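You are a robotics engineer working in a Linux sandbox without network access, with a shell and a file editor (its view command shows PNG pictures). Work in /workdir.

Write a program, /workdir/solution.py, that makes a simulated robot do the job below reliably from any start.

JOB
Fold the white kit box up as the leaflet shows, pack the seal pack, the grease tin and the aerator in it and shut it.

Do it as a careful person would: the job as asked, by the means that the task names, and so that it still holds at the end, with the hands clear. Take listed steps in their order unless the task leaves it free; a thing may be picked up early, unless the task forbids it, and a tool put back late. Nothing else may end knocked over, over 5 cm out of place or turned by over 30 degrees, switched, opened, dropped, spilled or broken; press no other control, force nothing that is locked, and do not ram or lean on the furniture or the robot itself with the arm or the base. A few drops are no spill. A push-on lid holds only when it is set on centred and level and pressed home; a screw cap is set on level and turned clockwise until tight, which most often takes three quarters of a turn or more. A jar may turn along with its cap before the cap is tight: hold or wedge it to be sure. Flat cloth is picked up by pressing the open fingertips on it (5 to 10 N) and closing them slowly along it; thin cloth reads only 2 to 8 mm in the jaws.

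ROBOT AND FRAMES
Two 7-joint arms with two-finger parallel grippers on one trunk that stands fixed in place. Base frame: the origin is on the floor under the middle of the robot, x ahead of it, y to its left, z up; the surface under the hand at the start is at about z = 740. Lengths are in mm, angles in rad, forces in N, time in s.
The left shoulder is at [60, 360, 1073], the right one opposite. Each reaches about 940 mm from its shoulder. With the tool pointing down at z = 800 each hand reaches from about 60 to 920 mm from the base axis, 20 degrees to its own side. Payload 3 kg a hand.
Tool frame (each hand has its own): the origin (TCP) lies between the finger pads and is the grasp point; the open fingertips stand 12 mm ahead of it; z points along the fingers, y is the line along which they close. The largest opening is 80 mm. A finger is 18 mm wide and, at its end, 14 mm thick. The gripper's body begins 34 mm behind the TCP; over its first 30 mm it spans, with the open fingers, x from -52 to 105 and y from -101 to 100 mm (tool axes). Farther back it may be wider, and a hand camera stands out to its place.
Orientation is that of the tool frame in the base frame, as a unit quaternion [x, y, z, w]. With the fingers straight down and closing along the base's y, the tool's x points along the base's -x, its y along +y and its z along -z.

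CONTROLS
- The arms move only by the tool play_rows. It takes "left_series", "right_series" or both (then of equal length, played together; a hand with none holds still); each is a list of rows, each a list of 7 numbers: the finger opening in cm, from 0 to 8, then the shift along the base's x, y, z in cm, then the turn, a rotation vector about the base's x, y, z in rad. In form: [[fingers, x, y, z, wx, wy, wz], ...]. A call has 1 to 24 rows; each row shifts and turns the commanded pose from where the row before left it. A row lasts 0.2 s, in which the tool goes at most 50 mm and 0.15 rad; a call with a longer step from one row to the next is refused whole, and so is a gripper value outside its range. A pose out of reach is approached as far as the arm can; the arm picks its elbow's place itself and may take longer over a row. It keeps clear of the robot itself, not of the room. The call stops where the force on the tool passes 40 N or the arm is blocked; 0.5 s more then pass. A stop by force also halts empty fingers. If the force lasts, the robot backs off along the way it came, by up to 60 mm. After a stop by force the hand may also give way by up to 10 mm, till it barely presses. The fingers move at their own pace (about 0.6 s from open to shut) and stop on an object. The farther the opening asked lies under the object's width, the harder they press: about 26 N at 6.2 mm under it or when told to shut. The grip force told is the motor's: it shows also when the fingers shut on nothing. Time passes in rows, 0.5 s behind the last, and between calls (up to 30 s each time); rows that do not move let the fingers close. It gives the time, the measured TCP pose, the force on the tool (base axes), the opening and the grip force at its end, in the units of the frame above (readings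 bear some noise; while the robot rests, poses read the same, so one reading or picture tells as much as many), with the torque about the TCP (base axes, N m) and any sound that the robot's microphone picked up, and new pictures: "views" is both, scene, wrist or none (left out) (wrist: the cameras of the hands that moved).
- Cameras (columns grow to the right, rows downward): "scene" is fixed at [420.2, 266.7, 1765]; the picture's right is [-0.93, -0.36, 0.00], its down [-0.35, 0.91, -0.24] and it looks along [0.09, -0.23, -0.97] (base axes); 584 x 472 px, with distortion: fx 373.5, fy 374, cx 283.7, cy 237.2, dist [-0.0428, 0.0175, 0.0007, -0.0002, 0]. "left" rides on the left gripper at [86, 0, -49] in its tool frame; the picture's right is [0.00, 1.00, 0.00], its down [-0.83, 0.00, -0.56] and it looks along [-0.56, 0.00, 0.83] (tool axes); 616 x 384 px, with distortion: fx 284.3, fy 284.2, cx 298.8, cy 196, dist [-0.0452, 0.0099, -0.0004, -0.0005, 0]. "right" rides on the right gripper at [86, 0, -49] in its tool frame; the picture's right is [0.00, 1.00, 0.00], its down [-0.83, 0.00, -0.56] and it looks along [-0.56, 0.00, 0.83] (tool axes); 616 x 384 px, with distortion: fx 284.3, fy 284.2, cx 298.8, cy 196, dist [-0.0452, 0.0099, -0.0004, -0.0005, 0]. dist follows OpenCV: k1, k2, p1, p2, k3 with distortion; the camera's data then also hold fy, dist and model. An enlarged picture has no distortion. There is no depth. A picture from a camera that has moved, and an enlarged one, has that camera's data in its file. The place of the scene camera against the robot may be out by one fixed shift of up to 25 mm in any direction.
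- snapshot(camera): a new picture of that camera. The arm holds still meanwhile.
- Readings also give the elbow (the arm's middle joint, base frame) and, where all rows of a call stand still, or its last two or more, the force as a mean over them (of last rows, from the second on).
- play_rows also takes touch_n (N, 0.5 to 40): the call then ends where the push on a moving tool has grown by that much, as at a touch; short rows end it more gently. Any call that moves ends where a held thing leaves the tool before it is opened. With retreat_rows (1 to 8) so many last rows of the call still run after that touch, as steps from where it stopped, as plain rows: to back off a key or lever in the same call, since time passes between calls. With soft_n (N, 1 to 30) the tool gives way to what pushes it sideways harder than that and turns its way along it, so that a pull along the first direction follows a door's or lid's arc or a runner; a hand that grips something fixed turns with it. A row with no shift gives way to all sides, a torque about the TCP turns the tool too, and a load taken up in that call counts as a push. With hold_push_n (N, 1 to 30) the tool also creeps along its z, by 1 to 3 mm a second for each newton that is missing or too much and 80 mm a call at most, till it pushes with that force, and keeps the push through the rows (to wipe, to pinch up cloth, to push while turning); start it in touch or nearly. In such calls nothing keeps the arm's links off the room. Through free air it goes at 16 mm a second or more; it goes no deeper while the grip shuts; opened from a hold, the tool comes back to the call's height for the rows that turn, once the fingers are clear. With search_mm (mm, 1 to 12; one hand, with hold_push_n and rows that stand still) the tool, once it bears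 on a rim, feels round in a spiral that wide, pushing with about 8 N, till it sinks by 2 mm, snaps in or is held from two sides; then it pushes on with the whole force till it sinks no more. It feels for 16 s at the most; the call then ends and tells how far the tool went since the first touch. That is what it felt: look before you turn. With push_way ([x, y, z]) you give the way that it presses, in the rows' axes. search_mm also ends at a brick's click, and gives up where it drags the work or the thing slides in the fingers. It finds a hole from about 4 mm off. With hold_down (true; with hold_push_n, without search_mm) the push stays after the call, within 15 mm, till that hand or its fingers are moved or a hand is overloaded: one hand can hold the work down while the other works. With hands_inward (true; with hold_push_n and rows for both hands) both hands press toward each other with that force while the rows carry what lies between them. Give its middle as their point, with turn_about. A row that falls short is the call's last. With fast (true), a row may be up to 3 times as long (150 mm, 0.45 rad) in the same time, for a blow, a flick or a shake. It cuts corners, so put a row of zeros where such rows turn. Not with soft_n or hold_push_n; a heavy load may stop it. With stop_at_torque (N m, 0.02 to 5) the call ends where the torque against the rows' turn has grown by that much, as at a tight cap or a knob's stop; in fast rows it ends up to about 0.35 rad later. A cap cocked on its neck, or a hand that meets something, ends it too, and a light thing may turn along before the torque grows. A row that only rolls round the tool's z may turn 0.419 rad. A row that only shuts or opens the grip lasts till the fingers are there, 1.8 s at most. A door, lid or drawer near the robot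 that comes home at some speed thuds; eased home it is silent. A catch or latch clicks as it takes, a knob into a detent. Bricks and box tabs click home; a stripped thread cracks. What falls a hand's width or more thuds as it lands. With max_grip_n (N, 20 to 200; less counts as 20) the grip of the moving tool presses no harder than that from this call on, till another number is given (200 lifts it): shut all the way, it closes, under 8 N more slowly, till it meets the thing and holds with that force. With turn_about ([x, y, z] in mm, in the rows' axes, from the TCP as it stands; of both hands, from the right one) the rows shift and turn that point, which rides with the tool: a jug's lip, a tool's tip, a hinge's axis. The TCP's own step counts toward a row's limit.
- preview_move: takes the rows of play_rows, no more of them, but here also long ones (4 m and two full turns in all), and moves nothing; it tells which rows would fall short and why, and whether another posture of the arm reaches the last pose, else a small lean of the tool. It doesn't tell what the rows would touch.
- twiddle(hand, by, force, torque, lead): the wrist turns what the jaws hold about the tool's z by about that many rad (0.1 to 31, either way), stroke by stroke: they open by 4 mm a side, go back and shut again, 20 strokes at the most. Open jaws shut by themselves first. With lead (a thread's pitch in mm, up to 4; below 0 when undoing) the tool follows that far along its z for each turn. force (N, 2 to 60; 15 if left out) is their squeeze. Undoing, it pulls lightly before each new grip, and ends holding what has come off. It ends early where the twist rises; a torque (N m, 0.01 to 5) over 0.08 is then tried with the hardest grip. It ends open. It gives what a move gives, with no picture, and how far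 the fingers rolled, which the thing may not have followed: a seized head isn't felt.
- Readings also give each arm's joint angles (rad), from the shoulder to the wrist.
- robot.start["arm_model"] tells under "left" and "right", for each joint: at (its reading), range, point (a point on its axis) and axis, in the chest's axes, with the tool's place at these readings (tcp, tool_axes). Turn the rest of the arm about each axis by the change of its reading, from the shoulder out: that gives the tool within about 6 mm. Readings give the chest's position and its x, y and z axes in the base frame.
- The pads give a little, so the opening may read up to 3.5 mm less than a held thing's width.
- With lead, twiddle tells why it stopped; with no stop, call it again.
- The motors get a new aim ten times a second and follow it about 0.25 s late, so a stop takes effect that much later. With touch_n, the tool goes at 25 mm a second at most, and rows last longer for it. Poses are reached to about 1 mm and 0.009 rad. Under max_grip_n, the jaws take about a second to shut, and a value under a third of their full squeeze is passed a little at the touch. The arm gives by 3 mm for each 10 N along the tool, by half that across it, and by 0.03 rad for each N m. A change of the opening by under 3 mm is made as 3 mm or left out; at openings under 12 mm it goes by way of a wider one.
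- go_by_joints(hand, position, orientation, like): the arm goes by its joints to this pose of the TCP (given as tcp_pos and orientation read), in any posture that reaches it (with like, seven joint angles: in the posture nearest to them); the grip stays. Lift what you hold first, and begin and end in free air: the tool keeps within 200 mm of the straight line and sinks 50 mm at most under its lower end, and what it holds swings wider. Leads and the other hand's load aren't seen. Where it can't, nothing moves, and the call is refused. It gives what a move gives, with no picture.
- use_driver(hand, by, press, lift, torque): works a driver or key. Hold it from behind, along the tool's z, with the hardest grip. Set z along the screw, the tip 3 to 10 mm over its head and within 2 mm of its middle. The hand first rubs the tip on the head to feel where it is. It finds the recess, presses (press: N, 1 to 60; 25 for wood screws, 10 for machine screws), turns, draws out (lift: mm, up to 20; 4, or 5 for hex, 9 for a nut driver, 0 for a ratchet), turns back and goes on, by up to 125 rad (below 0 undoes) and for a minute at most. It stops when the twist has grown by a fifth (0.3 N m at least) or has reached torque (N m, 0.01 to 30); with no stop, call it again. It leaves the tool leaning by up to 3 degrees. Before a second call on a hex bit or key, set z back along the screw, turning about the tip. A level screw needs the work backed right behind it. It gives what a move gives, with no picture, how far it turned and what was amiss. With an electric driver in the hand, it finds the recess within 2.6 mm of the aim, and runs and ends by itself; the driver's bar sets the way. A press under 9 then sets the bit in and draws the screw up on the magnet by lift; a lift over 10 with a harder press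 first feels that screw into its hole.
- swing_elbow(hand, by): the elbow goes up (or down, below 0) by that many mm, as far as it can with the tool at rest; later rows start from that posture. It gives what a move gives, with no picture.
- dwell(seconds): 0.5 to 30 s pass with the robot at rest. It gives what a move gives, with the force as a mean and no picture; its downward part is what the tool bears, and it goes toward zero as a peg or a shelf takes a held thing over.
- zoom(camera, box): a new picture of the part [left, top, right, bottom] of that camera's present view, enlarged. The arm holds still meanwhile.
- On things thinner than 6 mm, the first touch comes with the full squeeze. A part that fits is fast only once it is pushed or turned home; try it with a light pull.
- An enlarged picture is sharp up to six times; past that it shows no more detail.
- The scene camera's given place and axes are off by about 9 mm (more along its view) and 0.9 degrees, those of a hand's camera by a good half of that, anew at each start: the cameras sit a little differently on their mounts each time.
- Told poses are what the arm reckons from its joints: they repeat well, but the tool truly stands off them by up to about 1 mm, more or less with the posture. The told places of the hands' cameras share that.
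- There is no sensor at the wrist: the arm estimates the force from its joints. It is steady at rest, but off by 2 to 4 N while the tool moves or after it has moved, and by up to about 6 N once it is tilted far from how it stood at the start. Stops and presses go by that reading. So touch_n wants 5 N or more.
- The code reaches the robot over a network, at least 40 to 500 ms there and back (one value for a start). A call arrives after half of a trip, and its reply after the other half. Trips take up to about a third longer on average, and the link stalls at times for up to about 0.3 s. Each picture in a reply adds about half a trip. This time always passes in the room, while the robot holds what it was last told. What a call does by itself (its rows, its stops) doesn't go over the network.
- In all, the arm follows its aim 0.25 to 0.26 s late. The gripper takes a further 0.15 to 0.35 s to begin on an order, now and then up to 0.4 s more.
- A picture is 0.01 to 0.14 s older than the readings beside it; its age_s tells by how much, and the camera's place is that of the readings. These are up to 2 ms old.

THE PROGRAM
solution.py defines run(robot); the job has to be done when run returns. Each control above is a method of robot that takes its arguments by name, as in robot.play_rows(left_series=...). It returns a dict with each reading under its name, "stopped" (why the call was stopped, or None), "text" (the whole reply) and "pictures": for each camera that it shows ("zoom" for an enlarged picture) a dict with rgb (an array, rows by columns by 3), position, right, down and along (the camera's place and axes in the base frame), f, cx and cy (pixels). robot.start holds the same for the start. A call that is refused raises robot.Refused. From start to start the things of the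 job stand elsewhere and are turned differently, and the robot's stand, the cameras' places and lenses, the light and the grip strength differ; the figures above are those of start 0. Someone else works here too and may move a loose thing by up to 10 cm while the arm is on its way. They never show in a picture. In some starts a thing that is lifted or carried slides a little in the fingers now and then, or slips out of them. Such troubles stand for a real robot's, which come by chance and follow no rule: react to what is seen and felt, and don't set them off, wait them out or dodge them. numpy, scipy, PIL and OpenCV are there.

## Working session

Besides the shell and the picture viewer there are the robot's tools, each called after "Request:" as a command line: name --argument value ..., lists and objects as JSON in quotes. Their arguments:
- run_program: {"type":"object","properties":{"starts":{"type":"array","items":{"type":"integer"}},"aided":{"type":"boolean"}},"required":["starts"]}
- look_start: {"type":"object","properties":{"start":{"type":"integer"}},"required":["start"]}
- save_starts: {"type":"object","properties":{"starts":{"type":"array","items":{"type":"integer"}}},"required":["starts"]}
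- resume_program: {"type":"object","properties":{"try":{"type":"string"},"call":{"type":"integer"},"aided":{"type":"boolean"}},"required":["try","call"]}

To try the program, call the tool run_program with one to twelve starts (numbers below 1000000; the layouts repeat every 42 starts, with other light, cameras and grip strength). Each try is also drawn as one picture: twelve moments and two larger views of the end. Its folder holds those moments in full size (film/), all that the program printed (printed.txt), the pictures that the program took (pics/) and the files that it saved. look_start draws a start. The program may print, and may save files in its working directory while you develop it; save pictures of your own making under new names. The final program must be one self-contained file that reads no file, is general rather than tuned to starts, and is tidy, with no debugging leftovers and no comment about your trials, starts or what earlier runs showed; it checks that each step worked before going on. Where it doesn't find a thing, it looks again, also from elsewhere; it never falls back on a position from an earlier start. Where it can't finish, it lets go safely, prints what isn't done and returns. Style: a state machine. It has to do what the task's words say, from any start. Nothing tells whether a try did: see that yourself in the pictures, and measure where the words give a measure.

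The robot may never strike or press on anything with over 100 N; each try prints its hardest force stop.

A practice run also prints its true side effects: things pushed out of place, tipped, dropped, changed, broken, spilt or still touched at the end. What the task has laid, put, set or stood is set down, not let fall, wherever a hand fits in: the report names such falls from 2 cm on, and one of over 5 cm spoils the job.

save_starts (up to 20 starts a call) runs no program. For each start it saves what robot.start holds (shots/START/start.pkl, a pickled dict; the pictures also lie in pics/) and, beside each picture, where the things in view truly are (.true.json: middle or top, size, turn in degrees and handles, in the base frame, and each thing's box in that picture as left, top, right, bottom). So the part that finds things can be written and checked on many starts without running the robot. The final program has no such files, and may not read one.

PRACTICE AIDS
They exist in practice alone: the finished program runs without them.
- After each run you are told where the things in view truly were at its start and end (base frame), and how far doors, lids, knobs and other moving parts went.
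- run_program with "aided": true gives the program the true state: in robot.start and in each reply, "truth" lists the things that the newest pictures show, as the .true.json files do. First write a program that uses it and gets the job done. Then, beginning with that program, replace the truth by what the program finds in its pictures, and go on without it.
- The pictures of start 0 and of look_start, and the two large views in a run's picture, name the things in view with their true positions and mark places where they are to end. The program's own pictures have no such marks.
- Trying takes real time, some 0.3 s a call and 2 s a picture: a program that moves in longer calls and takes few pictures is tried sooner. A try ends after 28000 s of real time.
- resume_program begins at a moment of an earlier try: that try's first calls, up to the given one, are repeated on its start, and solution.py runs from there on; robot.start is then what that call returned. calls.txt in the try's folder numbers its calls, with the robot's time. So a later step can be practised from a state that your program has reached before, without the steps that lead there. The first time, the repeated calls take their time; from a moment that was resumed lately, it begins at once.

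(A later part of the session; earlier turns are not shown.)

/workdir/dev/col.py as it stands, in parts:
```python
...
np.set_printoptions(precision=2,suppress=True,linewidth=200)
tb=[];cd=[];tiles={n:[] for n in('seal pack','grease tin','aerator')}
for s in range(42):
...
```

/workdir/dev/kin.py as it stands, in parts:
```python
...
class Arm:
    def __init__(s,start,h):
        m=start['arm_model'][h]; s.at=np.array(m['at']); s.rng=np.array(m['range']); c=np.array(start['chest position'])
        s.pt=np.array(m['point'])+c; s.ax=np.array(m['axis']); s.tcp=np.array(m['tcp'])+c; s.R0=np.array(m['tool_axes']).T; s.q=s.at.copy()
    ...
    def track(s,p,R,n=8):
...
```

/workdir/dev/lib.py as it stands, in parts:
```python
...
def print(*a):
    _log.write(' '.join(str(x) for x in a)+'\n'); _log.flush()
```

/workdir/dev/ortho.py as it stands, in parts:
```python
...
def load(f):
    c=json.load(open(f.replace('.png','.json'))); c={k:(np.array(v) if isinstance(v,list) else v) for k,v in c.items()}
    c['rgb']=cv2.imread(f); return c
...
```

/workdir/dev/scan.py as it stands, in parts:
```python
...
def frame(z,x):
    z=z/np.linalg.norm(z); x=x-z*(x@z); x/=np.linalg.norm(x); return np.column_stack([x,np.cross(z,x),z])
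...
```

View /workdir/m1.png

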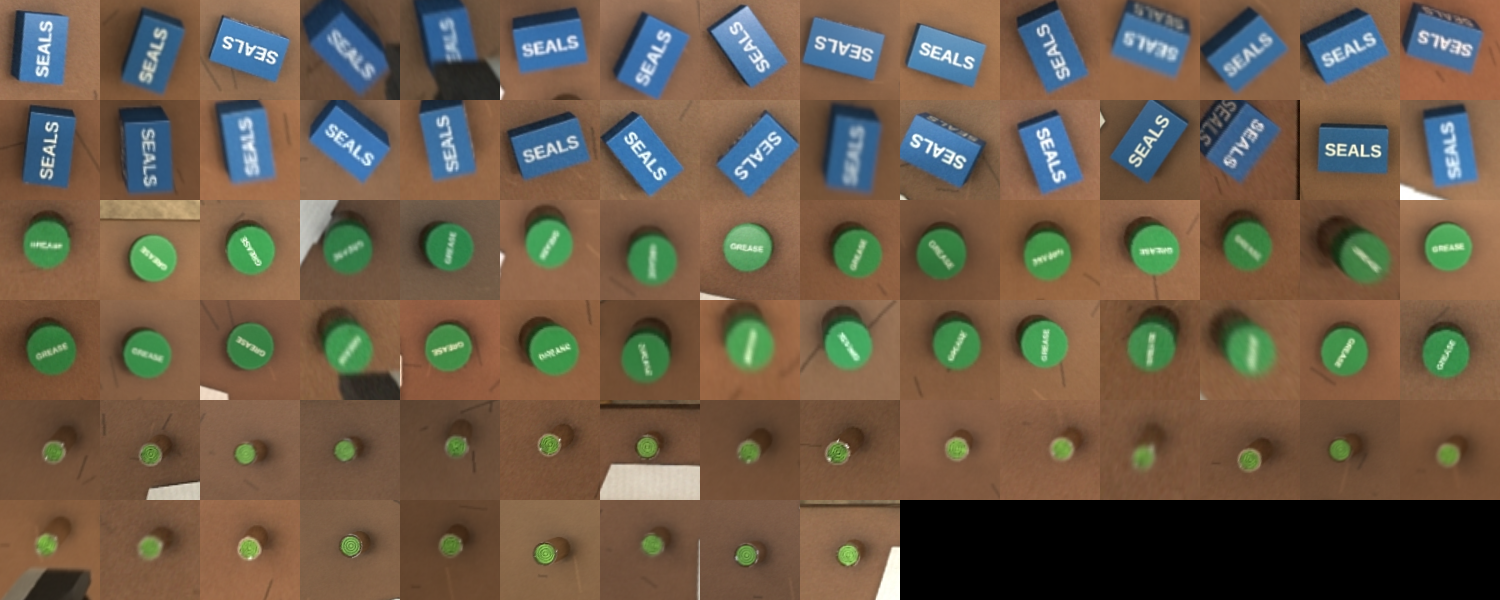

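```bash
mkdir -p /workdir/src; cd /workdir/src; cat > a_head.py <<'E'
"""Fold the white kit box, pack the seal pack, the grease tin and the aerator, and shut it.

Lengths are in mm, angles in degrees, forces in N. Places on the box are given in the box frame:
its origin is on the bench under the middle of the box floor, X runs away from the robot,
Y toward the lid and Z up. The hand on the front wall's side is "fore", the other one "aft".
"""
import itertools
import math
from collections import namedtuple

import cv2
import numpy as np
from scipy.optimize import least_squares
from scipy.spatial.transform import Rotation

BENCH = 740.0                       # height of the bench top
CARD = 2.8                          # thickness of the card
TIP = 13.1                          # fingertips ahead of the TCP
FINGER = 14.0                       # thickness of a fingertip
SIDE_OF = {"left": 1, "right": -1}
OTHER = {"left": "right", "right": "left"}
NEAR, FAR = -1, 1


class Trouble(Exception):
    """A step did not go as it should."""


def vec(*values):
    return np.array(values, float)


UP = vec(0, 0, 1)


def sin(angle):
    return math.sin(math.radians(angle))


def cos(angle):
    return math.cos(math.radians(angle))


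def unit(v):
    return v / np.linalg.norm(v)


def turn(axis, angle):
    return Rotation.from_rotvec(unit(axis) * math.radians(angle)).as_matrix()


def tool_axes(z, x):
    return np.column_stack([x, np.cross(z, x), z])


def steps(start, end, count):
    """Even steps from start (left out) to end."""
    return np.linspace(start, end, count + 1)[1:]


E
cat > b_box.py <<'E'
# ---------------------------------------------------------------------------- the box

SIDE_X, SIDE_HEIGHT, EAR_Y = 91.5, 48.4, 93.2
WALL_Y, WALL_HEIGHT = 96.6, 48.1
LID_LENGTH, WING_X = 182.9, 87.0
FRONT_END, FLAP_END = -196.0, 368.0

Panel = namedtuple("Panel", "parent hinge outward outline")


def both_halves(*half):
    return list(half) + [(-x, y) for x, y in reversed(half)]


def cut_blank():
    """The panels as they lie in the flat blank, each after the one that it hangs on."""
    panels = {
        "floor": Panel(None, None, None, both_halves((91.5, -96.6), (91.5, 96.6))),
        "front": Panel("floor", (0, -96.6), (0, -1), both_halves((93, -144.5), (93, -96.6))),
        "top": Panel("front", (0, -144.5), (0, -1), both_halves((89, -151.4), (89, -144.5))),
        "inner": Panel("top", (0, -151.4), (0, -1), both_halves(
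            (32, -196), (35, -199.2), (65.5, -199.2), (68, -196), (86, -196), (88.5, -151.4))),
        "back": Panel("floor", (0, 96.6), (0, 1), both_halves((91.7, 96.6), (91.7, 144.7))),
        "lid": Panel("back", (0, 144.7), (0, 1), both_halves((87, 144.7), (87, 327.6))),
        "flap": Panel("lid", (0, 327.6), (0, 1), both_halves((82, 327.6), (71, 368))),
    }
    wall = [(91.5, -93.2), (139.7, -93.2), (139.7, 93.2), (91.5, 93.2)]
    wing = [(87, 151), (99, 156), (110.5, 167), (119, 180), (127.2, 196), (127.2, 306.5), (87, 322.3)]
    for s in (NEAR, FAR):
        panels["side", s] = Panel("floor", (91.5 * s, 0), (s, 0), [(s * x, y) for x, y in wall])
        panels["wing", s] = Panel("lid", (87 * s, 0), (s, 0), [(s * x, y) for x, y in wing])
        for end, tip in ((-1, 152), (1, 149.5)):
            ear = [(94.7, 93.2), (137.7, 93.2), (137.7, tip - 20), (128, tip), (94.7, tip)]
            panels["ear", s, end] = Panel(("side", s), (0, 93.2 * end), (0, end),
                                          [(s * x, end * y) for x, y in ear])
    return panels


def rim_points(outline):
    """Points along an outline and the outward normal at each."""
    corners = np.array([(x, y, CARD / 2) for x, y in outline])
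    points, normals = [], []
    for a, b in zip(corners, np.roll(corners, -1, 0)):
        count = round(np.linalg.norm(b - a) / 7)
        normal = np.cross(unit(b - a), UP)
        if cv2.pointPolygonTest(np.float32(outline), tuple(((a + b) / 2 + normal)[:2]), False) > 0:
            normal = -normal
        points += [a + (b - a) * (k + 0.5) / count for k in range(count)]
        normals += [normal] * count
    return corners, np.array(points), np.array(normals)


PANELS = cut_blank()
RIMS = {name: rim_points(panel.outline) for name, panel in PANELS.items()}
LOCKED_WALL = {"front": 90, "top": 81, "inner": 98}


class Box:
    """The box's place ("x", "y", "yaw") and the angle of each crease, under its panel's name."""

    def __init__(self, values):
        self.values = values
        yaw = values["yaw"]
        self.origin = vec(values["x"], values["y"], BENCH)
        away = vec(cos(yaw), sin(yaw), 0) * (1 if cos(yaw) > 0 else -1)
        self.axes = np.column_stack([away, vec(-sin(yaw), cos(yaw), 0), UP])

    def __getitem__(self, name):
        return self.values.get(name, 0.0)

    def changed(self, values):
        return Box({**self.values, **values})

    def to_base(self, points):
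        return self.origin + np.asarray(points, float) @ self.axes.T

    def to_box(self, points):
        return (points - self.origin) @ self.axes

    def placements(self):
        """For each panel, the matrix and shift that take it from the flat blank to the base frame."""
        placed = {"floor": (self.axes, self.origin)}
        for name, panel in PANELS.items():
            if panel.parent:
                matrix, shift = placed[panel.parent]
                if self[name]:
                    hinge = vec(*panel.hinge, CARD / 2)
                    fold = turn(np.cross(vec(*panel.outward, 0), UP), self[name])
                    matrix, shift = matrix @ fold, shift + matrix @ (hinge - fold @ hinge)
                placed[name] = matrix, shift
        return placed

    def outlines(self):
        return [RIMS[name][0] @ matrix.T + shift for name, (matrix, shift) in self.placements().items()]


E
cat > c_see.py <<'E'
# ---------------------------------------------------------------------------- seeing

BENCH_COLOUR = vec(130, 91, 64)
MOUNT_SPREAD = vec(5, 5, 5, 0.01, 0.01, 0.01)       # how far a hand camera may sit off: mm, rad


def is_bench(rgb):
    r, g, b = np.moveaxis(rgb, -1, 0)
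    return (g > 0.6 * r) & (g < 0.8 * r) & (b > 0.38 * r) & (b < 0.64 * r) & (r > 35)


def is_card(rgb):
    r, g, b = np.moveaxis(rgb, -1, 0)
    return (g > 0.85 * r) & (g < 1.1 * r) & (b > 0.68 * r) & (b < 1.15 * r) & (b > 75)


def is_blue(rgb):
    r, g, b = np.moveaxis(rgb, -1, 0)
    return (b > 1.15 * r + 8) & (b > g)


def is_green(rgb):
    r, g, b = np.moveaxis(rgb, -1, 0)
    return (g > 1.08 * r) & (g > 1.2 * b) & (g > 60)


def fill(mask, polygons):
    for polygon in polygons:
        cv2.fillPoly(mask, [np.int32(np.round(polygon * 16))], 1, shift=4)
    return mask


class View:
    """A hand camera's picture, its colours balanced on the bench top."""

    def __init__(self, hand, picture, mounts):
        self.hand, self.camera, self.mounts = hand, picture, mounts
        self.position = np.array(picture["position"], float)
        self.axes = np.column_stack([picture[k] for k in ("right", "down", "along")])
        rgb = picture["rgb"].astype(np.float32)
        r, g, b = np.moveaxis(rgb, -1, 0)
        brown = (g > 0.58 * r) & (g < 0.82 * r) & (b > 0.38 * r) & (b < 0.66 * r) & (r > 50)
        if brown.sum() > 3000:
            rgb *= np.float32(BENCH_COLOUR / np.median(rgb[brown], axis=0))
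        self.rgb = rgb
        self.size = vec(rgb.shape[1], rgb.shape[0])

    def project(self, points, mount=None):
        """Pixels of points in the base frame, and whether each lies in the picture."""
        mount = self.mounts[self.hand] if mount is None else mount
        camera = self.camera
        p = ((points - self.position) @ self.axes - mount[:3]) @ Rotation.from_rotvec(mount[3:]).as_matrix()
        depth = np.maximum(p[..., 2], 5.0)
        x, y = p[..., 0] / depth, p[..., 1] / depth
        r2 = np.minimum(x * x + y * y, 2.5)
        k1, k2, p1, p2, k3 = camera["dist"]
        radial = 1 + r2 * (k1 + r2 * (k2 + r2 * k3))
        column = camera["cx"] + camera["f"] * (x * radial + 2 * p1 * x * y + p2 * (r2 + 2 * np.minimum(x * x, r2)))
        row = camera["cy"] + camera["fy"] * (y * radial + 2 * p2 * x * y + p1 * (r2 + 2 * np.minimum(y * y, r2)))
        pixels = np.stack([column, row], -1)
        return pixels, (p[..., 2] > 30) & np.all((pixels > 3) & (pixels < self.size - 4), axis=-1)

    def sample(self, pixels):
        pixels = np.float32(pixels)
        return cv2.remap(self.rgb, pixels[..., 0], pixels[..., 1], cv2.INTER_LINEAR)

    def colours(self, grid):
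        """The picture's colour at a grid of points in the base frame; black where it doesn't reach."""
        pixels, seen = self.project(grid)
        return self.sample(pixels) * seen[..., None]

    def silhouette(self, box):
        mask = np.zeros(self.rgb.shape[:2], np.uint8)
        for outline in box.outlines():
            along = np.linspace(outline, np.roll(outline, -1, 0), 4, endpoint=False, axis=1)
            fill(mask, [np.clip(self.project(along.reshape(-1, 3))[0], -3000, 3000)])
        return mask

    def edges(self, box, reach):
        """Follow the box's silhouette and find the step from card to bench within `reach` pixels of it."""
        names, flat, ahead, outer = [], [], [], []
        for name, (matrix, shift) in box.placements().items():
            _, points, normals = RIMS[name]
            facing = (self.position - matrix @ points[0] - shift) @ matrix[:, 2]
            points = points + UP * math.copysign(CARD / 2, facing)
            names += [name] * len(points)
            flat.append(points)
            ahead.append((points + np.cross(UP, normals)) @ matrix.T + shift)
            outer.append((points + normals) @ matrix.T + shift)
        flat = np.vstack(flat)
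        pixels, seen = self.project(place_points(box, names, flat))
        normals = (self.project(np.vstack(ahead))[0] - pixels) @ vec((0, 1), (-1, 0))
        normals /= np.linalg.norm(normals, axis=1, keepdims=True) + 1e-9
        normals *= np.sign(np.sum(normals * (self.project(np.vstack(outer))[0] - pixels), 1, keepdims=True))
        mask = self.silhouette(box)
        for gap in (2.5, 6):
            beside = np.int32(np.clip(np.round(pixels + gap * normals), 0, self.size - 1))
            seen &= mask[beside[:, 1], beside[:, 0]] == 0
        if not seen.any():
            return Edges([], flat[seen], pixels[seen], normals[seen], np.zeros(0), 0)
        index = np.flatnonzero(seen)
        pixels, normals = pixels[index], normals[index]

        offsets = np.arange(-reach - 5, reach + 7.1, 0.5)
        profile = self.sample(pixels[:, None] + offsets[None, :, None] * normals[:, None])
        card, bench, blue = is_card(profile), is_bench(profile), profile[..., 2]
        k = np.arange(10, len(offsets) - 14)
        drop = blue[:, k - 2] - blue[:, k + 2]
        valid = card[:, k - 5] & card[:, k - 3] & (bench[:, k + 8] | bench[:, k + 13]) & ~card[:, k + 5]
        best = np.argmax(np.where(valid, drop, 0), axis=1)
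        rows = np.arange(len(best))
        good = valid[rows, best] & (drop[rows, best] > 18)
        around = k[best][:, None] + np.arange(-3, 4)
        slope = np.maximum(blue[rows[:, None], around - 1] - blue[rows[:, None], around + 1], 1e-3) ** 2
        off = np.sum(slope * offsets[around], 1) / slope.sum(1)
        return Edges([names[i] for i in index[good]], flat[index[good]],
                     (pixels + off[:, None] * normals)[good], normals[good], off[good], len(index))


Edges = namedtuple("Edges", "names flat pixels normals off tried")


def place_points(box, names, flat):
    """Base-frame places of points that are given on the flat blank, each with its panel's name."""
    placed, points, start = box.placements(), np.empty_like(flat), 0
    for name, run in itertools.groupby(names):
        end = start + len(list(run))
        points[start:end] = flat[start:end] @ placed[name][0].T + placed[name][1]
        start = end
    return points


def fit_box(views, box, free, reaches=(10, 5, 2.5), calibrate=False):
    """Move the `free` values of the box, and with `calibrate` the cameras' mounts, onto the edges seen."""
    mounts = views[0].mounts
    hands = sorted(mounts) if calibrate else []
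    for reach in reaches:
        found = [(view, view.edges(box, reach)) for view in views]
        start = vec(*[box[name] for name in free])

        def unpack(x):
            tried = dict(mounts, **dict(zip(hands, x[len(free):].reshape(-1, 6) * MOUNT_SPREAD)))
            return box.changed(dict(zip(free, start + x[:len(free)]))), tried

        def misfit(x):
            moved, tried = unpack(x)
            parts = [x[:len(free)] * 0.05, x[len(free):] * 0.5]
            for view, edges in found:
                pixels = view.project(place_points(moved, edges.names, edges.flat), tried[view.hand])[0]
                parts.append(np.sum((pixels - edges.pixels) * edges.normals, 1))
            return np.concatenate(parts)

        first = np.concatenate([np.zeros(len(free))] + [mounts[hand] / MOUNT_SPREAD for hand in hands])
        box, tried = unpack(least_squares(misfit, first, loss="cauchy", f_scale=reach / 4, max_nfev=12).x)
        mounts.update(tried)
    return box


def support(views, box, panels=None):
    """How many points of the silhouette (of these panels) lie on an edge, and their share of all."""
    hits = tried = 0
    for view in views:
        edges = view.edges(box, 2.5)
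        hits += sum(abs(off) < 1.5 and (panels is None or name in panels)
                    for name, off in zip(edges.names, edges.off))
        tried += edges.tried
    return hits, hits / max(tried, 1)


def likeliest(views, boxes):
    """The one of these boxes whose silhouette covers the most card and the least bench."""
    signs = [np.float32(is_card(view.rgb)) - 2 * np.float32(is_bench(view.rgb)) for view in views]
    return max(boxes, key=lambda box: sum(np.sum(sign * view.silhouette(box)) for view, sign in zip(views, signs)))


def level_grid(xs, ys, height):
    x, y = np.meshgrid(xs, ys, indexing="ij")
    return np.stack([x, y, np.full(x.shape, BENCH + height)], -1)


class BenchMap:
    """A plan of the bench in square cells, put together from several views."""

    CELL = 4.0
    XS, YS = np.arange(200, 1150, CELL), np.arange(-800, 800, CELL)

    def __init__(self, views):
        grid = level_grid(self.XS, self.YS, 1)
        self.points = grid[..., :2]
        colours = [view.colours(grid) for view in views]
        self.bench = np.any([is_bench(c) for c in colours], axis=0)
        self.card = np.any([is_card(c) & (c[..., 2] > 125) for c in colours], axis=0) & ~self.bench

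    def footprint(self, polygons):
        corner = vec(self.YS[0], self.XS[0])
        return fill(np.zeros(self.bench.shape, np.uint8), [(p[:, 1::-1] - corner) / self.CELL for p in polygons]) > 0

    def distance_to(self, cells):
        return cv2.distanceTransform(np.uint8(~cells), cv2.DIST_L2, 5) * self.CELL

    def find_blank(self):
        """The flat blank that best matches the card, with bench all round it."""
        pad = 100
        evidence = np.pad(np.float32(self.card) - np.float32(self.bench), pad)
        best, found = -np.inf, None
        for yaw in range(0, 360, 3):
            outlines = Box({"x": 0, "y": 0, "yaw": yaw}).outlines()
            shape = fill(np.zeros((2 * pad + 1,) * 2, np.uint8), [p[:, 1::-1] / self.CELL + pad for p in outlines])
            pattern = 3 * np.float32(shape) - 2 * np.float32(cv2.dilate(shape, np.ones((11, 11), np.uint8)))
            _, score, _, (column, row) = cv2.minMaxLoc(cv2.matchTemplate(evidence, pattern, cv2.TM_CCORR))
            if score > best:
                best, found = score, Box({"x": self.XS[row], "y": self.YS[column], "yaw": yaw})
        return found

    def survey(self, box, items):
        """Find the bench's front edge, and the part of its top that only the job's things stand on."""
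        covered = self.distance_to(self.footprint(box.outlines())) < 10
        for item in items:
            covered |= np.linalg.norm(self.points - item.place, axis=-1) < item.radius + 25
        plain = cv2.morphologyEx(np.uint8(self.bench), cv2.MORPH_CLOSE, np.ones((3, 3), np.uint8))
        plain = cv2.morphologyEx(plain, cv2.MORPH_OPEN, np.ones((7, 15), np.uint8)) > 0
        _, labels, stats, _ = cv2.connectedComponentsWithStats(np.uint8(plain | covered), connectivity=4)
        top = labels == 1 + np.argmax(stats[1:, cv2.CC_STAT_AREA])
        rows = (top & plain).sum(1) + (covered.sum(1) * 0.5) > 0.3 * top.sum(1).max()
        self.edge = self.XS[np.argmax(rows)]
        top &= self.points[..., 0] >= self.edge
        self.top = cv2.morphologyEx(np.uint8(top), cv2.MORPH_CLOSE, np.ones((9, 9), np.uint8)) > 0

    def depth(self, y_low, y_high):
        """Up to which x the bench is free between these two y."""
        blocked = ~self.top[:, (self.YS > y_low) & (self.YS < y_high)].all(1) & (self.XS > self.edge + 150)
        return self.XS[np.argmax(blocked)]


Kind = namedtuple("Kind", "colour length width face_area slot")
ITEMS = {
    "seal pack": Kind(is_blue, 70, 45, (2400, 6500), (0, 35)),
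    "grease tin": Kind(is_green, 48, 48, (1100, 2700), (35, -40)),
    "aerator": Kind(is_green, 24, 24, (110, 750), (-42, -40)),
}
ITEM_HEIGHT = 20.0
Item = namedtuple("Item", "name place heading radius")


def find_items(view, name, xs, ys, floor=0.0):
    """All things in this patch whose top has the item's colour and size, and that show whole."""
    kind, cell = ITEMS[name], xs[1] - xs[0]
    grid = level_grid(xs, ys, floor + ITEM_HEIGHT)
    colours = view.colours(grid)
    mask = cv2.morphologyEx(np.uint8(kind.colour(colours)), cv2.MORPH_CLOSE, np.ones((3, 3), np.uint8))
    unseen = cv2.dilate(np.uint8(colours.sum(-1) == 0), np.ones((5, 5), np.uint8))
    found = []
    for contour in cv2.findContours(mask, cv2.RETR_EXTERNAL, cv2.CHAIN_APPROX_NONE)[0]:
        face = cv2.fillConvexPoly(np.zeros_like(mask), cv2.convexHull(contour), 1) > 0
        if not kind.face_area[0] < face.sum() * cell ** 2 < kind.face_area[1] or unseen[face].any():
            continue
        points = grid[face][:, :2]
        place, heading = points.mean(0), None
        if kind.length != kind.width:
            place, heading = fit_block(points, view.position, kind, floor)
        found.append(Item(name, place, heading, math.hypot(kind.length, kind.width) / 2 if heading is not None
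                          else kind.width / 2))
    return found


def fit_block(points, eye, kind, floor):
    """Middle and heading of a block from its silhouette, which holds its top and the sides that show."""
    ways = np.array([(cos(a), sin(a)) for a in range(0, 360, 10)])
    extent = (points @ ways.T).max(0)
    shrink = ITEM_HEIGHT / (eye[2] - BENCH - floor)
    corners = np.array([(a * kind.length / 2, b * kind.width / 2, 0) for a in (-1, 1) for b in (-1, 1)])

    def misfit(x):
        top = x[:2] + (corners @ turn(UP, x[2]).T)[:, :2]
        return (np.vstack([top, top + (eye[:2] - top) * shrink]) @ ways.T).max(0) + x[3] - extent

    fits = [least_squares(misfit, [*points.mean(0), heading, 0], loss="soft_l1") for heading in (0, 45, 90, 135)]
    x = min(fits, key=lambda fit: fit.cost).x
    return x[:2], x[2]


E
cat > d_arms.py <<'E'
# ---------------------------------------------------------------------------- moving

Pose = namedtuple("Pose", "position rotation gap", defaults=(None, None, None))


class Arms:
    """Both arms: turns way points into rows, and keeps the last readings."""

    def __init__(self, robot):
        self.robot = robot
        self.readings = dict(robot.start)
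        self.mounts = {hand: np.zeros(6) for hand in SIDE_OF}
        self.aim = {hand: Pose(gap=self.gap(hand)) for hand in SIDE_OF}
        self.clicks = 0
        self.settle(*SIDE_OF)

    def position(self, hand):
        return np.array(self.readings[hand + "_tcp_pos"], float)

    def rotation(self, hand):
        return Rotation.from_quat(self.readings[hand + "_orientation"]).as_matrix()

    def force(self, hand):
        return np.array(self.readings[hand + "_contact_force"], float)

    def gap(self, hand):
        return self.readings[hand + "_finger_gap"]

    def settle(self, *hands):
        """Count further moves from where these hands truly are."""
        for hand in hands:
            self.aim[hand] = Pose(self.position(hand), self.rotation(hand), self.aim[hand].gap)

    def call(self, control, **arguments):
        try:
            reply = getattr(self.robot, control)(**arguments)
        except self.robot.Refused as refusal:
            raise Trouble(f"the robot refused a move: {refusal}") from refusal
        self.readings.update(reply)
        self.clicks += str(reply.get("heard")).count("click")
        return reply

    def wait(self, seconds):
        self.call("dwell", seconds=seconds)

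    def view(self, hand):
        return View(hand, self.call("snapshot", camera=hand)["pictures"][hand], self.mounts)

    def move(self, paths, step=40.0, **options):
        """Take each hand through its way points, in step with the other; None in a Pose keeps that part."""
        length, ways = max(len(path) for path in paths.values()), {}
        for hand, path in paths.items():
            way = [self.aim[hand]]
            for pose in list(path) + [Pose()] * (length - len(path)):
                way.append(Pose(*(old if new is None else new for old, new in zip(way[-1], pose))))
            ways[hand] = way
        rows = {hand: [] for hand in ways}
        for k in range(length):
            legs = {hand: (way[k + 1].position - way[k].position,
                           Rotation.from_matrix(way[k + 1].rotation @ way[k].rotation.T).as_rotvec())
                    for hand, way in ways.items()}
            count = max(1, *(math.ceil(max(np.linalg.norm(shift) / step, np.linalg.norm(twist) / 0.13) - 1e-6)
                             for shift, twist in legs.values()))
            for hand, (shift, twist) in legs.items():
                rows[hand] += [vec(ways[hand][k + 1].gap / 10, *shift / count / 10, *twist / count).tolist()] * count
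        for start in range(0, len(next(iter(rows.values()))), 24):
            series = {hand + "_series": rows[hand][start:start + 24] for hand in rows}
            try:
                reply = self.call("play_rows", **series, **options)
                if reply["stopped"] or "out of reach" in reply["text"]:
                    raise Trouble(reply["stopped"] or "a pose was out of reach")
            except Trouble:
                for hand in ways:
                    self.aim[hand] = Pose(self.position(hand), self.rotation(hand), self.gap_asked(hand))
                raise
            for hand in ways:
                self.aim[hand] = self.aim[hand]._replace(gap=series[hand + "_series"][-1][0] * 10)
        for hand, way in ways.items():
            self.aim[hand] = way[-1]

    def gap_asked(self, hand):
        """The opening that leaves the fingers as they are."""
        return 0.0 if self.readings[hand + "_finger_force"] > 5 else float(np.clip(self.gap(hand), 0, 80))

    def go(self, hand, *path, **options):
        self.move({hand: path}, **options)

    def shift(self, hand, by, **options):
        self.go(hand, Pose(self.aim[hand].position + by), **options)

    def set_gap(self, hand, gap, **options):
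        self.go(hand, Pose(gap=gap), **options)


E
cat > /tmp/t1.py <<'E'
import sys,json,pickle,time
exec(open('/workdir/src/a_head.py').read()+open('/workdir/src/b_box.py').read()+open('/workdir/src/c_see.py').read())
np.set_printoptions(precision=1,suppress=True,linewidth=200)
def truth(s):
    T={}
    for cam in('scene','left','right'):
        for t in json.load(open(f'/workdir/shots/{s}/pics/000_{cam}.true.json'))['things']: T[t['name']]=t
    return T
for s in range(42):
    st=pickle.load(open(f'/workdir/shots/{s}/start.pkl','rb')); T=truth(s); b=T['white kit box']
    mounts={h:np.zeros(6) for h in('left','right','scene')}; t0=time.time()
    views=[View(h,st['pictures'][h],mounts) for h in mounts]
    M=BenchMap(views); box=M.find_blank(); t1=time.time(); del mounts['scene']
    f=fit_box(views[:2],box,('x','y','yaw')); s1=support(views[:2],f)
    f2=fit_box(views[:2],f,('x','y','yaw'),calibrate=True); t2=time.time()
    its=[Item(n,np.array(T[n]['centre'][:2]),0,35) for n in ITEMS if n in T]
    M.survey(f2,its)
    e=lambda f: vec(f['x']-b['centre'][0],f['y']-b['centre'][1],(f['yaw']-b['yaw']+180)%360-180)
    print(s,e(box),e(f),round(s1[1],2),e(f2),'%d %.2f'%support(views[:2],f2),'edge',M.edge,'depth',M.depth(-200,200),'%.1f %.1f'%(t1-t0,t2-t1))
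E
python3 /tmp/t1.py | sed 's/  */ /g'
```

```text
0 [-8. -5. -2.] [-2.3 -1.1 0.3] 0.54 [ 3.9 -1.1 -0.3] 310 0.99 edge 484.0 depth 900.0 0.5 0.2
1 [ 4. 14. 1.] [4.1 3.5 0.8] 0.51 [6.1 0.7 0.1] 272 0.99 edge 340.0 depth 892.0 0.5 0.2
2 [-4. -5. 1.] [ 5.4 -0.6 -0.5] 0.84 [2.4 1.7 0. ] 376 1.00 edge 440.0 depth 896.0 0.5 0.1
3 [-4. 12. -3.] [-3.5 -0.5 -0.8] 0.34 [ 0.9 -3.3 -0.3] 245 0.91 edge 428.0 depth 880.0 0.6 0.2
4 [ -1. -12. 0.] [ 0.9 -8.7 -0.3] 0.74 [-2.3 -0.8 -0.1] 388 0.95 edge 328.0 depth 800.0 0.5 0.2
5 [-3. 4. 0.] [-2.7 6.3 -0.2] 0.46 [-1.3 1.8 -0.3] 292 0.91 edge 468.0 depth 976.0 0.5 0.1
6 [-1. -7. 1.] [ 1.6 -3.5 -0.7] 0.62 [ 2.1 -0.8 -0.6] 231 1.00 edge 380.0 depth 764.0 0.5 0.2
7 [-7. 4. -2.] [-0.6 0.9 0.3] 0.79 [-1.7 1. 0.4] 409 1.00 edge 356.0 depth 848.0 0.6 0.1
8 [ 9. -15. -2.] [-0.8 -4.1 -0.8] 0.63 [ 1.8 -1.5 -0.7] 279 1.00 edge 388.0 depth 864.0 0.5 0.2
9 [ 6. -3. -2.] [-3.7 -2.2 0.4] 0.32 [ 2.2 -1.4 -0.4] 311 0.98 edge 444.0 depth 884.0 0.5 0.2
10 [-31. 1. 2.] [-5.8 3.7 -0.1] 0.34 [ 3.4 1. -0.2] 267 0.84 edge 456.0 depth 860.0 0.5 0.2
11 [-6. -2. 0.] [-3.3 0.9 -0.6] 0.31 [-1.1 1.2 -0.5] 413 0.95 edge 408.0 depth 868.0 0.5 0.2
12 [-1. 5. 1.] [-1.5 -2.5 -0.3] 0.48 [-1.8 0.6 -0.3] 333 1.00 edge 356.0 depth 792.0 0.6 0.2
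13 [-19. -20. -2.] [-0.8 -0.2 0.6] 0.67 [1.7 1.7 0.1] 351 0.97 edge 308.0 depth 820.0 0.6 0.2
14 [-1. -6. -1.] [ 1.5 -0.5 -0.4] 0.5 [ 3. -0.1 -0.3] 364 0.97 edge 328.0 depth 792.0 0.6 0.2
15 [ 2. -2. 1.] [ 3.6 -0.5 0.1] 0.58 [ 4.3 -3. -0.1] 338 0.99 edge 340.0 depth 824.0 0.6 0.2
16 [ 5. -4. -2.] [-2.3 3.2 -1.1] 0.49 [-0.8 -0. -0.2] 285 0.99 edge 404.0 depth 764.0 0.6 0.2
17 [-6. -4. 2.] [-4.6 6.7 0.2] 0.43 [-0.2 0.7 0.5] 365 0.97 edge 376.0 depth 808.0 0.6 0.2
18 [ 2. -2. 0.] [-1.5 -2.3 0.1] 0.75 [-1.2 0.7 0.3] 378 0.99 edge 444.0 depth 824.0 0.5 0.2
19 [-5. 0. 0.] [-3.5 -4.5 0.9] 0.67 [-0. -2. 0.3] 380 0.99 edge 484.0 depth 856.0 0.6 0.2
20 [ 6. -1. 0.] [7.2 0.1 0.5] 0.73 [2.6 0.4 0.4] 388 0.94 edge 392.0 depth 828.0 0.6 0.2
21 [ 6. -9. 1.] [ 3.3 -4.1 -0.2] 0.37 [-0.1 -0.9 0.2] 349 0.99 edge 492.0 depth 908.0 0.6 0.2
22 [ 6. -3. 2.] [ 0.5 -3.8 0.9] 0.69 [ 1. -3.9 0.9] 407 0.96 edge 260.0 depth 412.0 0.6 0.2
23 [-17. 7. -1.] [-2.3 4.4 -0.3] 0.43 [-0.4 0.9 -0.7] 190 1.00 edge 356.0 depth 856.0 0.6 0.2
24 [-4. 10. 1.] [-2.1 0.8 0.3] 0.3 [-1.8 1.5 -0.8] 214 1.00 edge 380.0 depth 832.0 0.5 0.2
25 [-13. -6. 3.] [-0.1 -5. -0.1] 0.62 [-1.9 1.3 0.3] 315 0.99 edge 336.0 depth 824.0 0.5 0.2
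26 [-4. -8. 0.] [-4.5 -6.2 0.5] 0.58 [-2.7 -2.7 0.5] 355 0.91 edge 472.0 depth 880.0 0.5 0.2
27 [ 1. -1. 0.] [-1.5 1.6 0.3] 0.85 [-2.2 0.9 0.2] 342 0.93 edge 492.0 depth 876.0 0.5 0.2
28 [-1. -1. -1.] [-0.2 -4.4 -0.8] 0.91 [ 0.1 -5.2 -0.6] 251 0.96 edge 404.0 depth 808.0 0.5 0.1
29 [ 10. -12. -1.] [ 3.4 -6.3 0.2] 0.62 [ 5.5 -2.1 -0.1] 378 0.98 edge 400.0 depth 788.0 0.5 0.2
30 [-5. 4. 0.] [-6. 1.5 -0.3] 0.66 [-3.6 2.3 -0.6] 393 0.98 edge 396.0 depth 820.0 0.5 0.2
31 [-4. 0. -1.] [-7.4 -1.1 0.5] 0.3 [0.5 1.1 0.1] 426 0.99 edge 528.0 depth 960.0 0.5 0.2
32 [-4. -2. 0.] [ 2.7 -4.6 0.3] 0.74 [0.7 3.5 0.3] 302 0.98 edge 392.0 depth 860.0 0.5 0.2
33 [ 1. 5. -1.] [ 6.7 0.2 -0.9] 0.42 [ 4.8 -0.9 -0.1] 207 0.94 edge 392.0 depth 828.0 0.4 0.2
34 [-4. 6. -4.] [-7.7 3.2 0.6] 0.61 [0.8 1.6 0.4] 431 0.99 edge 472.0 depth 904.0 0.5 0.2
35 [ 3. 5. -1.] [-6. -5. 0.9] 0.56 [-2.1 0.7 0. ] 172 1.00 edge 340.0 depth 792.0 0.5 0.1
36 [-7. 6. 1.] [0.7 1.4 1.5] 0.44 [4.4 0.4 0.1] 251 0.93 edge 428.0 depth 908.0 0.5 0.2
37 [-20. 0. 0.] [3.6 5.5 0. ] 0.68 [3.2 2. 0. ] 331 0.99 edge 352.0 depth 804.0 0.4 0.1
38 [-8. -5. 0.] [-4.3 -3.8 0.2] 0.52 [-0.3 -3.5 -0.4] 330 0.99 edge 312.0 depth 708.0 0.5 0.2
39 [ 4. 9. -1.] [3.8 0.8 0. ] 0.3 [ 2.4 2.6 -0.1] 462 0.97 edge 436.0 depth 872.0 0.5 0.2
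40 [-2. 5. 0.] [-1. 7.5 -0.4] 0.29 [ 0.3 5.8 -0.3] 392 0.99 edge 388.0 depth 792.0 0.5 0.2
41 [-13. -11. 2.] [-1.7 -6.3 -0.1] 0.68 [-2.1 -2.8 -0.1] 215 0.99 edge 200.0 depth 840.0 0.5 0.1
```

```bash
cd /workdir/src; python3 - <<'E'
s=open('c_see.py').read()
i=s.index('def likeliest'); j=s.index('def level_grid')
s=s[:i]+'''def likeliest(views, boxes, reach=8):
    """The one of these boxes whose silhouette has the most edge close by."""
    return max(boxes, key=lambda box: sum(np.sum(1 - abs(view.edges(box, reach).off) / (reach + 2))
                                          for view in views))


'''+s[j:]
s=s.replace('''def find_items(view, name, xs, ys, floor=0.0):
    """All things in this patch whose top has the item's colour and size, and that show whole."""
    kind, cell = ITEMS[name], xs[1] - xs[0]
    grid = level_grid(xs, ys, floor + ITEM_HEIGHT)
''','''def find_items(view, name, middle, span, cell=1.0):
    """All things round `middle` that show whole, with the item's colour and size and bench or card about them."""
    kind = ITEMS[name]
    grid = level_grid(*(np.arange(c - s, c + s, cell) for c, s in zip(middle, span)), ITEM_HEIGHT + 1)
''')
s=s.replace('''        points = grid[face][:, :2]
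        place, heading = points.mean(0), None
        if kind.length != kind.width:
            place, heading = fit_block(points, view.position, kind, floor)
        found.append(Item(name, place, heading, math.hypot(kind.length, kind.width) / 2 if heading is not None
                          else kind.width / 2))
''','''        around = colours[cv2.dilate(np.uint8(face), np.ones((int(40 / cell),) * 2, np.uint8)) > face]
        red, _, blue = np.median(colours[face & (mask > 0)], axis=0)
        if np.mean(is_bench(around) | is_card(around)) < 0.4 or (red > 1.25 * blue) != kind.yellowish:
            continue
        points = grid[face][:, :2]
        if kind.length == kind.width:
            found.append(Item(name, points.mean(0), None, kind.width / 2))
        else:
            found.append(Item(name, *fit_block(points, view.position, kind), math.hypot(kind.length, kind.width) / 2))
''')
s=s.replace("def fit_block(points, eye, kind, floor):","def fit_block(points, eye, kind):").replace("(eye[2] - BENCH - floor)","(eye[2] - BENCH)")
s=s.replace('"colour length width face_area slot"','"colour yellowish length width face_area slot"').replace("is_blue, 70","is_blue, False, 70").replace("is_green, 48","is_green, False, 48").replace("is_green, 24","is_green, True, 24")
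open('c_see.py','w').write(s)
s=open('d_arms.py').read()
s=s.replace('''    def shift(self, hand, by''','''    def touch(self, hand, pose, force):
        """Go gently to a pose; tell whether something stopped the hand on its way."""
        try:
            self.go(hand, pose, step=4, touch_n=force)
        except Trouble:
            if "touch" not in str(self.readings["stopped"]):
                raise
            return True
        return False

    def shift(self, hand, by''')
open('d_arms.py','w').write(s)
E
cat > e_job.py <<'E'
FINGERTIPS = vec(0, 0, TIP)


def upright(hand, spin, lean=0.0):
    """Fingers down, the camera toward the robot and then spun outward; the wrist leans away by `lean`."""
    return turn(vec(0, 1, 0), lean) @ tool_axes(-UP, vec(-cos(spin), SIDE_OF[hand] * sin(spin), 0))


def lowest_tip(rotation):
    """The lower edge of the fingertips, in the tool frame."""
    return vec(-8 * np.clip(rotation[2, 0] * 10, -1, 1), 0, TIP)


def pad_tip(rotation, facing, gap):
    """The tip of the pad that looks along `facing`, in the tool frame."""
    return vec(0, -gap / 2 * np.sign(facing @ rotation[:, 1]), TIP)


def back_tip(rotation, facing, gap):
    """The tip of the finger's back that looks along `facing`, in the tool frame."""
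    return vec(0, (gap / 2 + FINGER) * np.sign(facing @ rotation[:, 1]), TIP)


def lid_point(opening, x, along, above=0.0):
    """A point by the lid, in the box frame, when the back wall is up and the lid `opening` degrees ajar."""
    return vec(x, WALL_Y - along * cos(opening) + above * sin(opening),
               CARD / 2 + WALL_HEIGHT + along * sin(opening) + above * cos(opening))


def pitched(point, angle):
    """A point of the box when the box is tipped forward over the foot of its front wall."""
    foot = vec(0, -98, 0)
    return foot + turn(vec(1, 0, 0), angle) @ (point - foot)


# ---------------------------------------------------------------------------- the job

PLACE = ("x", "y", "yaw")
SIDES = (("side", FAR), ("side", NEAR))
SURVEY_POSES = ((470, 270, 1130, 0, 12), (560, 400, 1080, 60, 5), (600, 200, 1100, 20, 0), (480, 430, 1100, -20, 15))
WORK_SPACE = vec((-185, -310, 0), (185, -310, 0), (185, 405, 0), (-185, 405, 0))


class Job:
    """One method for each state; it checks its work and returns the next state."""

    def __init__(self, robot):
        self.arms = Arms(robot)
        self.box = self.plan = self.target = None
        self.items = {}
        self.packed = []
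        self.folded = set()
        self.tray_held = False
        self.carried = None

    # ---- the box frame

    @property
    def fore(self):
        return "left" if self.box.axes[1, 1] < 0 else "right"

    @property
    def aft(self):
        return OTHER[self.fore]

    def way(self, x, y, z):
        return self.box.axes @ vec(x, y, z)

    def tilt(self, toward_x=0.0, toward_y=0.0):
        """The turn that leans an upright thing toward +X and then toward +Y."""
        x, y, _ = self.box.axes.T
        return turn(np.cross(UP, y), toward_y) @ turn(np.cross(UP, x), toward_x)

    def stance(self, hand, spin, toward_x=0.0, toward_y=0.0):
        """Fingers down, the camera toward the robot and then spun to the hand's own side; then leant."""
        own = -1 if hand == self.fore else 1
        return self.tilt(toward_x, toward_y) @ tool_axes(-UP, self.way(-cos(spin), own * sin(spin), 0))

    def pose(self, point, rotation, gap=None, on_tool=FINGERTIPS):
        """The pose that brings a point of the tool to a point of the box frame."""
        return Pose(self.box.to_base(point) - rotation @ on_tool, rotation, gap)

    def where(self, hand, on_tool=FINGERTIPS):
        return self.box.to_box(self.arms.position(hand) + self.arms.rotation(hand) @ on_tool)

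    def felt(self, hand):
        return self.arms.force(hand) @ self.box.axes

    # ---- small moves and checks

    def raised(self, hand, height):
        position = self.arms.aim[hand].position
        return Pose(vec(*position[:2], max(BENCH + height, position[2] + 15)))

    def lift(self, *hands, height=90):
        self.arms.move({hand: [self.raised(hand, 0), self.raised(hand, height)] for hand in hands})
        self.arms.settle(*hands)

    def park(self, *hands):
        """Take the hands to where they are out of the way and their cameras see the box."""
        lid_up = self.box["back"] > 0 or self.tray_held
        paths = {}
        for hand in hands:
            own = -1 if hand == self.fore else 1
            point = (0, own * 310, 270) if lid_up else (0, 70 + own * 260, 200)
            paths[hand] = [self.raised(hand, 270 if lid_up else 100), self.pose(point, self.stance(hand, 90), 80)]
        self.arms.move(paths)

    def grip_card(self, hand, what):
        self.arms.set_gap(hand, 0)
        self.check_grip(hand, what)

    def check_grip(self, hand, what):
        if not 1.2 < self.arms.gap(hand) < 5.5:
            raise Trouble(f"the {what} is not between the fingers")

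    def press_with(self, hand, force):
        """Trim the place of a hand that bears on something until it feels this force."""
        for _ in range(2):
            self.arms.shift(hand, self.box.axes @ np.clip((self.felt(hand) - force) / vec(4, 4, 3.2), -4, 4))

    def locate(self, free=(), hands=tuple(SIDE_OF), seeds=()):
        """Measure the box's place and the `free` creases; look wider, and from elsewhere, if it isn't there."""
        for shift in (None, (-50, 0, 60), (70, 0, 20)):
            if shift:
                self.arms.move({hand: [Pose(self.arms.aim[hand].position + self.way(*shift))] for hand in hands})
            views = [self.arms.view(hand) for hand in hands]
            for box in self.guesses(views, seeds):
                box = fit_box(views, box, free if self.tray_held else PLACE + tuple(free))
                hits, share = support(views, box)
                if hits >= 30 and share > 0.4:
                    self.box = box
                    return views
        raise Trouble("the box was not found")

    def guesses(self, views, seeds):
        """The box where it last was; then, if no hand holds it, the best of all places round about."""
        box = likeliest(views, [self.box.changed(seed) for seed in seeds]) if seeds else self.box
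        yield box
        if not self.tray_held:
            for span, count, turns in ((112, 15, (0,)), (16, 5, (-12, -8, -4, 0, 4, 8, 12))):
                shifts = np.linspace(-span, span, count)
                box = likeliest(views, [box.changed({"x": box["x"] + dx, "y": box["y"] + dy, "yaw": box["yaw"] + dt})
                                        for dx in shifts for dy in shifts for dt in turns], reach=12)
            yield box

    def check_unmoved(self, hand):
        """With this hand's camera, make sure that the box still lies where it was measured."""
        views = [self.arms.view(hand)]
        box = fit_box(views, self.box, PLACE)
        if support(views, box)[0] < 15 or np.linalg.norm(box.origin - self.box.origin) > 5:
            raise Trouble("the box has been moved")

    # ---- finding everything

    def survey(self):
        views = []
        for x, y, z, spin, lean in SURVEY_POSES:
            self.arms.move({hand: [Pose(vec(x, y * side, z), upright(hand, spin, lean), 80)]
                            for hand, side in SIDE_OF.items()})
            views += [self.arms.view(hand) for hand in SIDE_OF]
            self.box = fit_box(views, BenchMap(views).find_blank(), PLACE, reaches=(14, 7, 4))
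            if all(self.spot(name, views) for name in ITEMS):
                break
        else:
            raise Trouble("not all three things were found")
        views += self.calibration_views()
        self.box = fit_box(views, self.box, PLACE, reaches=(12, 6, 3, 2.5), calibrate=True)
        if support(views, self.box)[1] < 0.7:
            for mount in self.arms.mounts.values():
                mount[:] = 0
            raise Trouble("the blank was not found, or was moved while it was looked at")
        for name in ITEMS:
            self.spot(name, views)
        self.plan = BenchMap(views)
        self.plan.survey(self.box, self.items.values())
        self.target = self.choose_target()
        return self.clear

    def calibration_views(self):
        """Views of the blank from several sides, which show how the cameras sit on the hands."""
        x, y, _ = self.box.to_base((0, 85, 0))
        x, y = np.clip(x, 520, 640), np.clip(y, -60, 60)
        views = []
        for ahead, aside, z, spin in ((-40, 200, 950, 10), (0, 220, 980, 85), (50, 220, 1000, 160)):
            self.arms.move({hand: [Pose(vec(x + ahead, y + aside * side, z), upright(hand, spin))]
                            for hand, side in SIDE_OF.items()})
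            views += [self.arms.view(hand) for hand in SIDE_OF]
        return views

    def spot(self, name, views):
        """Look for an item all over the bench; keep the sighting from the nearest camera."""
        sightings = []
        for view in views:
            for item in find_items(view, name, (640, 0), (330, 680), cell=2.0):
                ring = vec(*item.place, BENCH) + (item.radius + 22) * np.array(
                    [(cos(a), sin(a), 0) for a in range(0, 360, 10)])
                if is_bench(view.colours(ring[None])).mean() > 0.25:
                    sightings.append((np.linalg.norm(vec(*item.place, BENCH) - view.position), item))
        if sightings:
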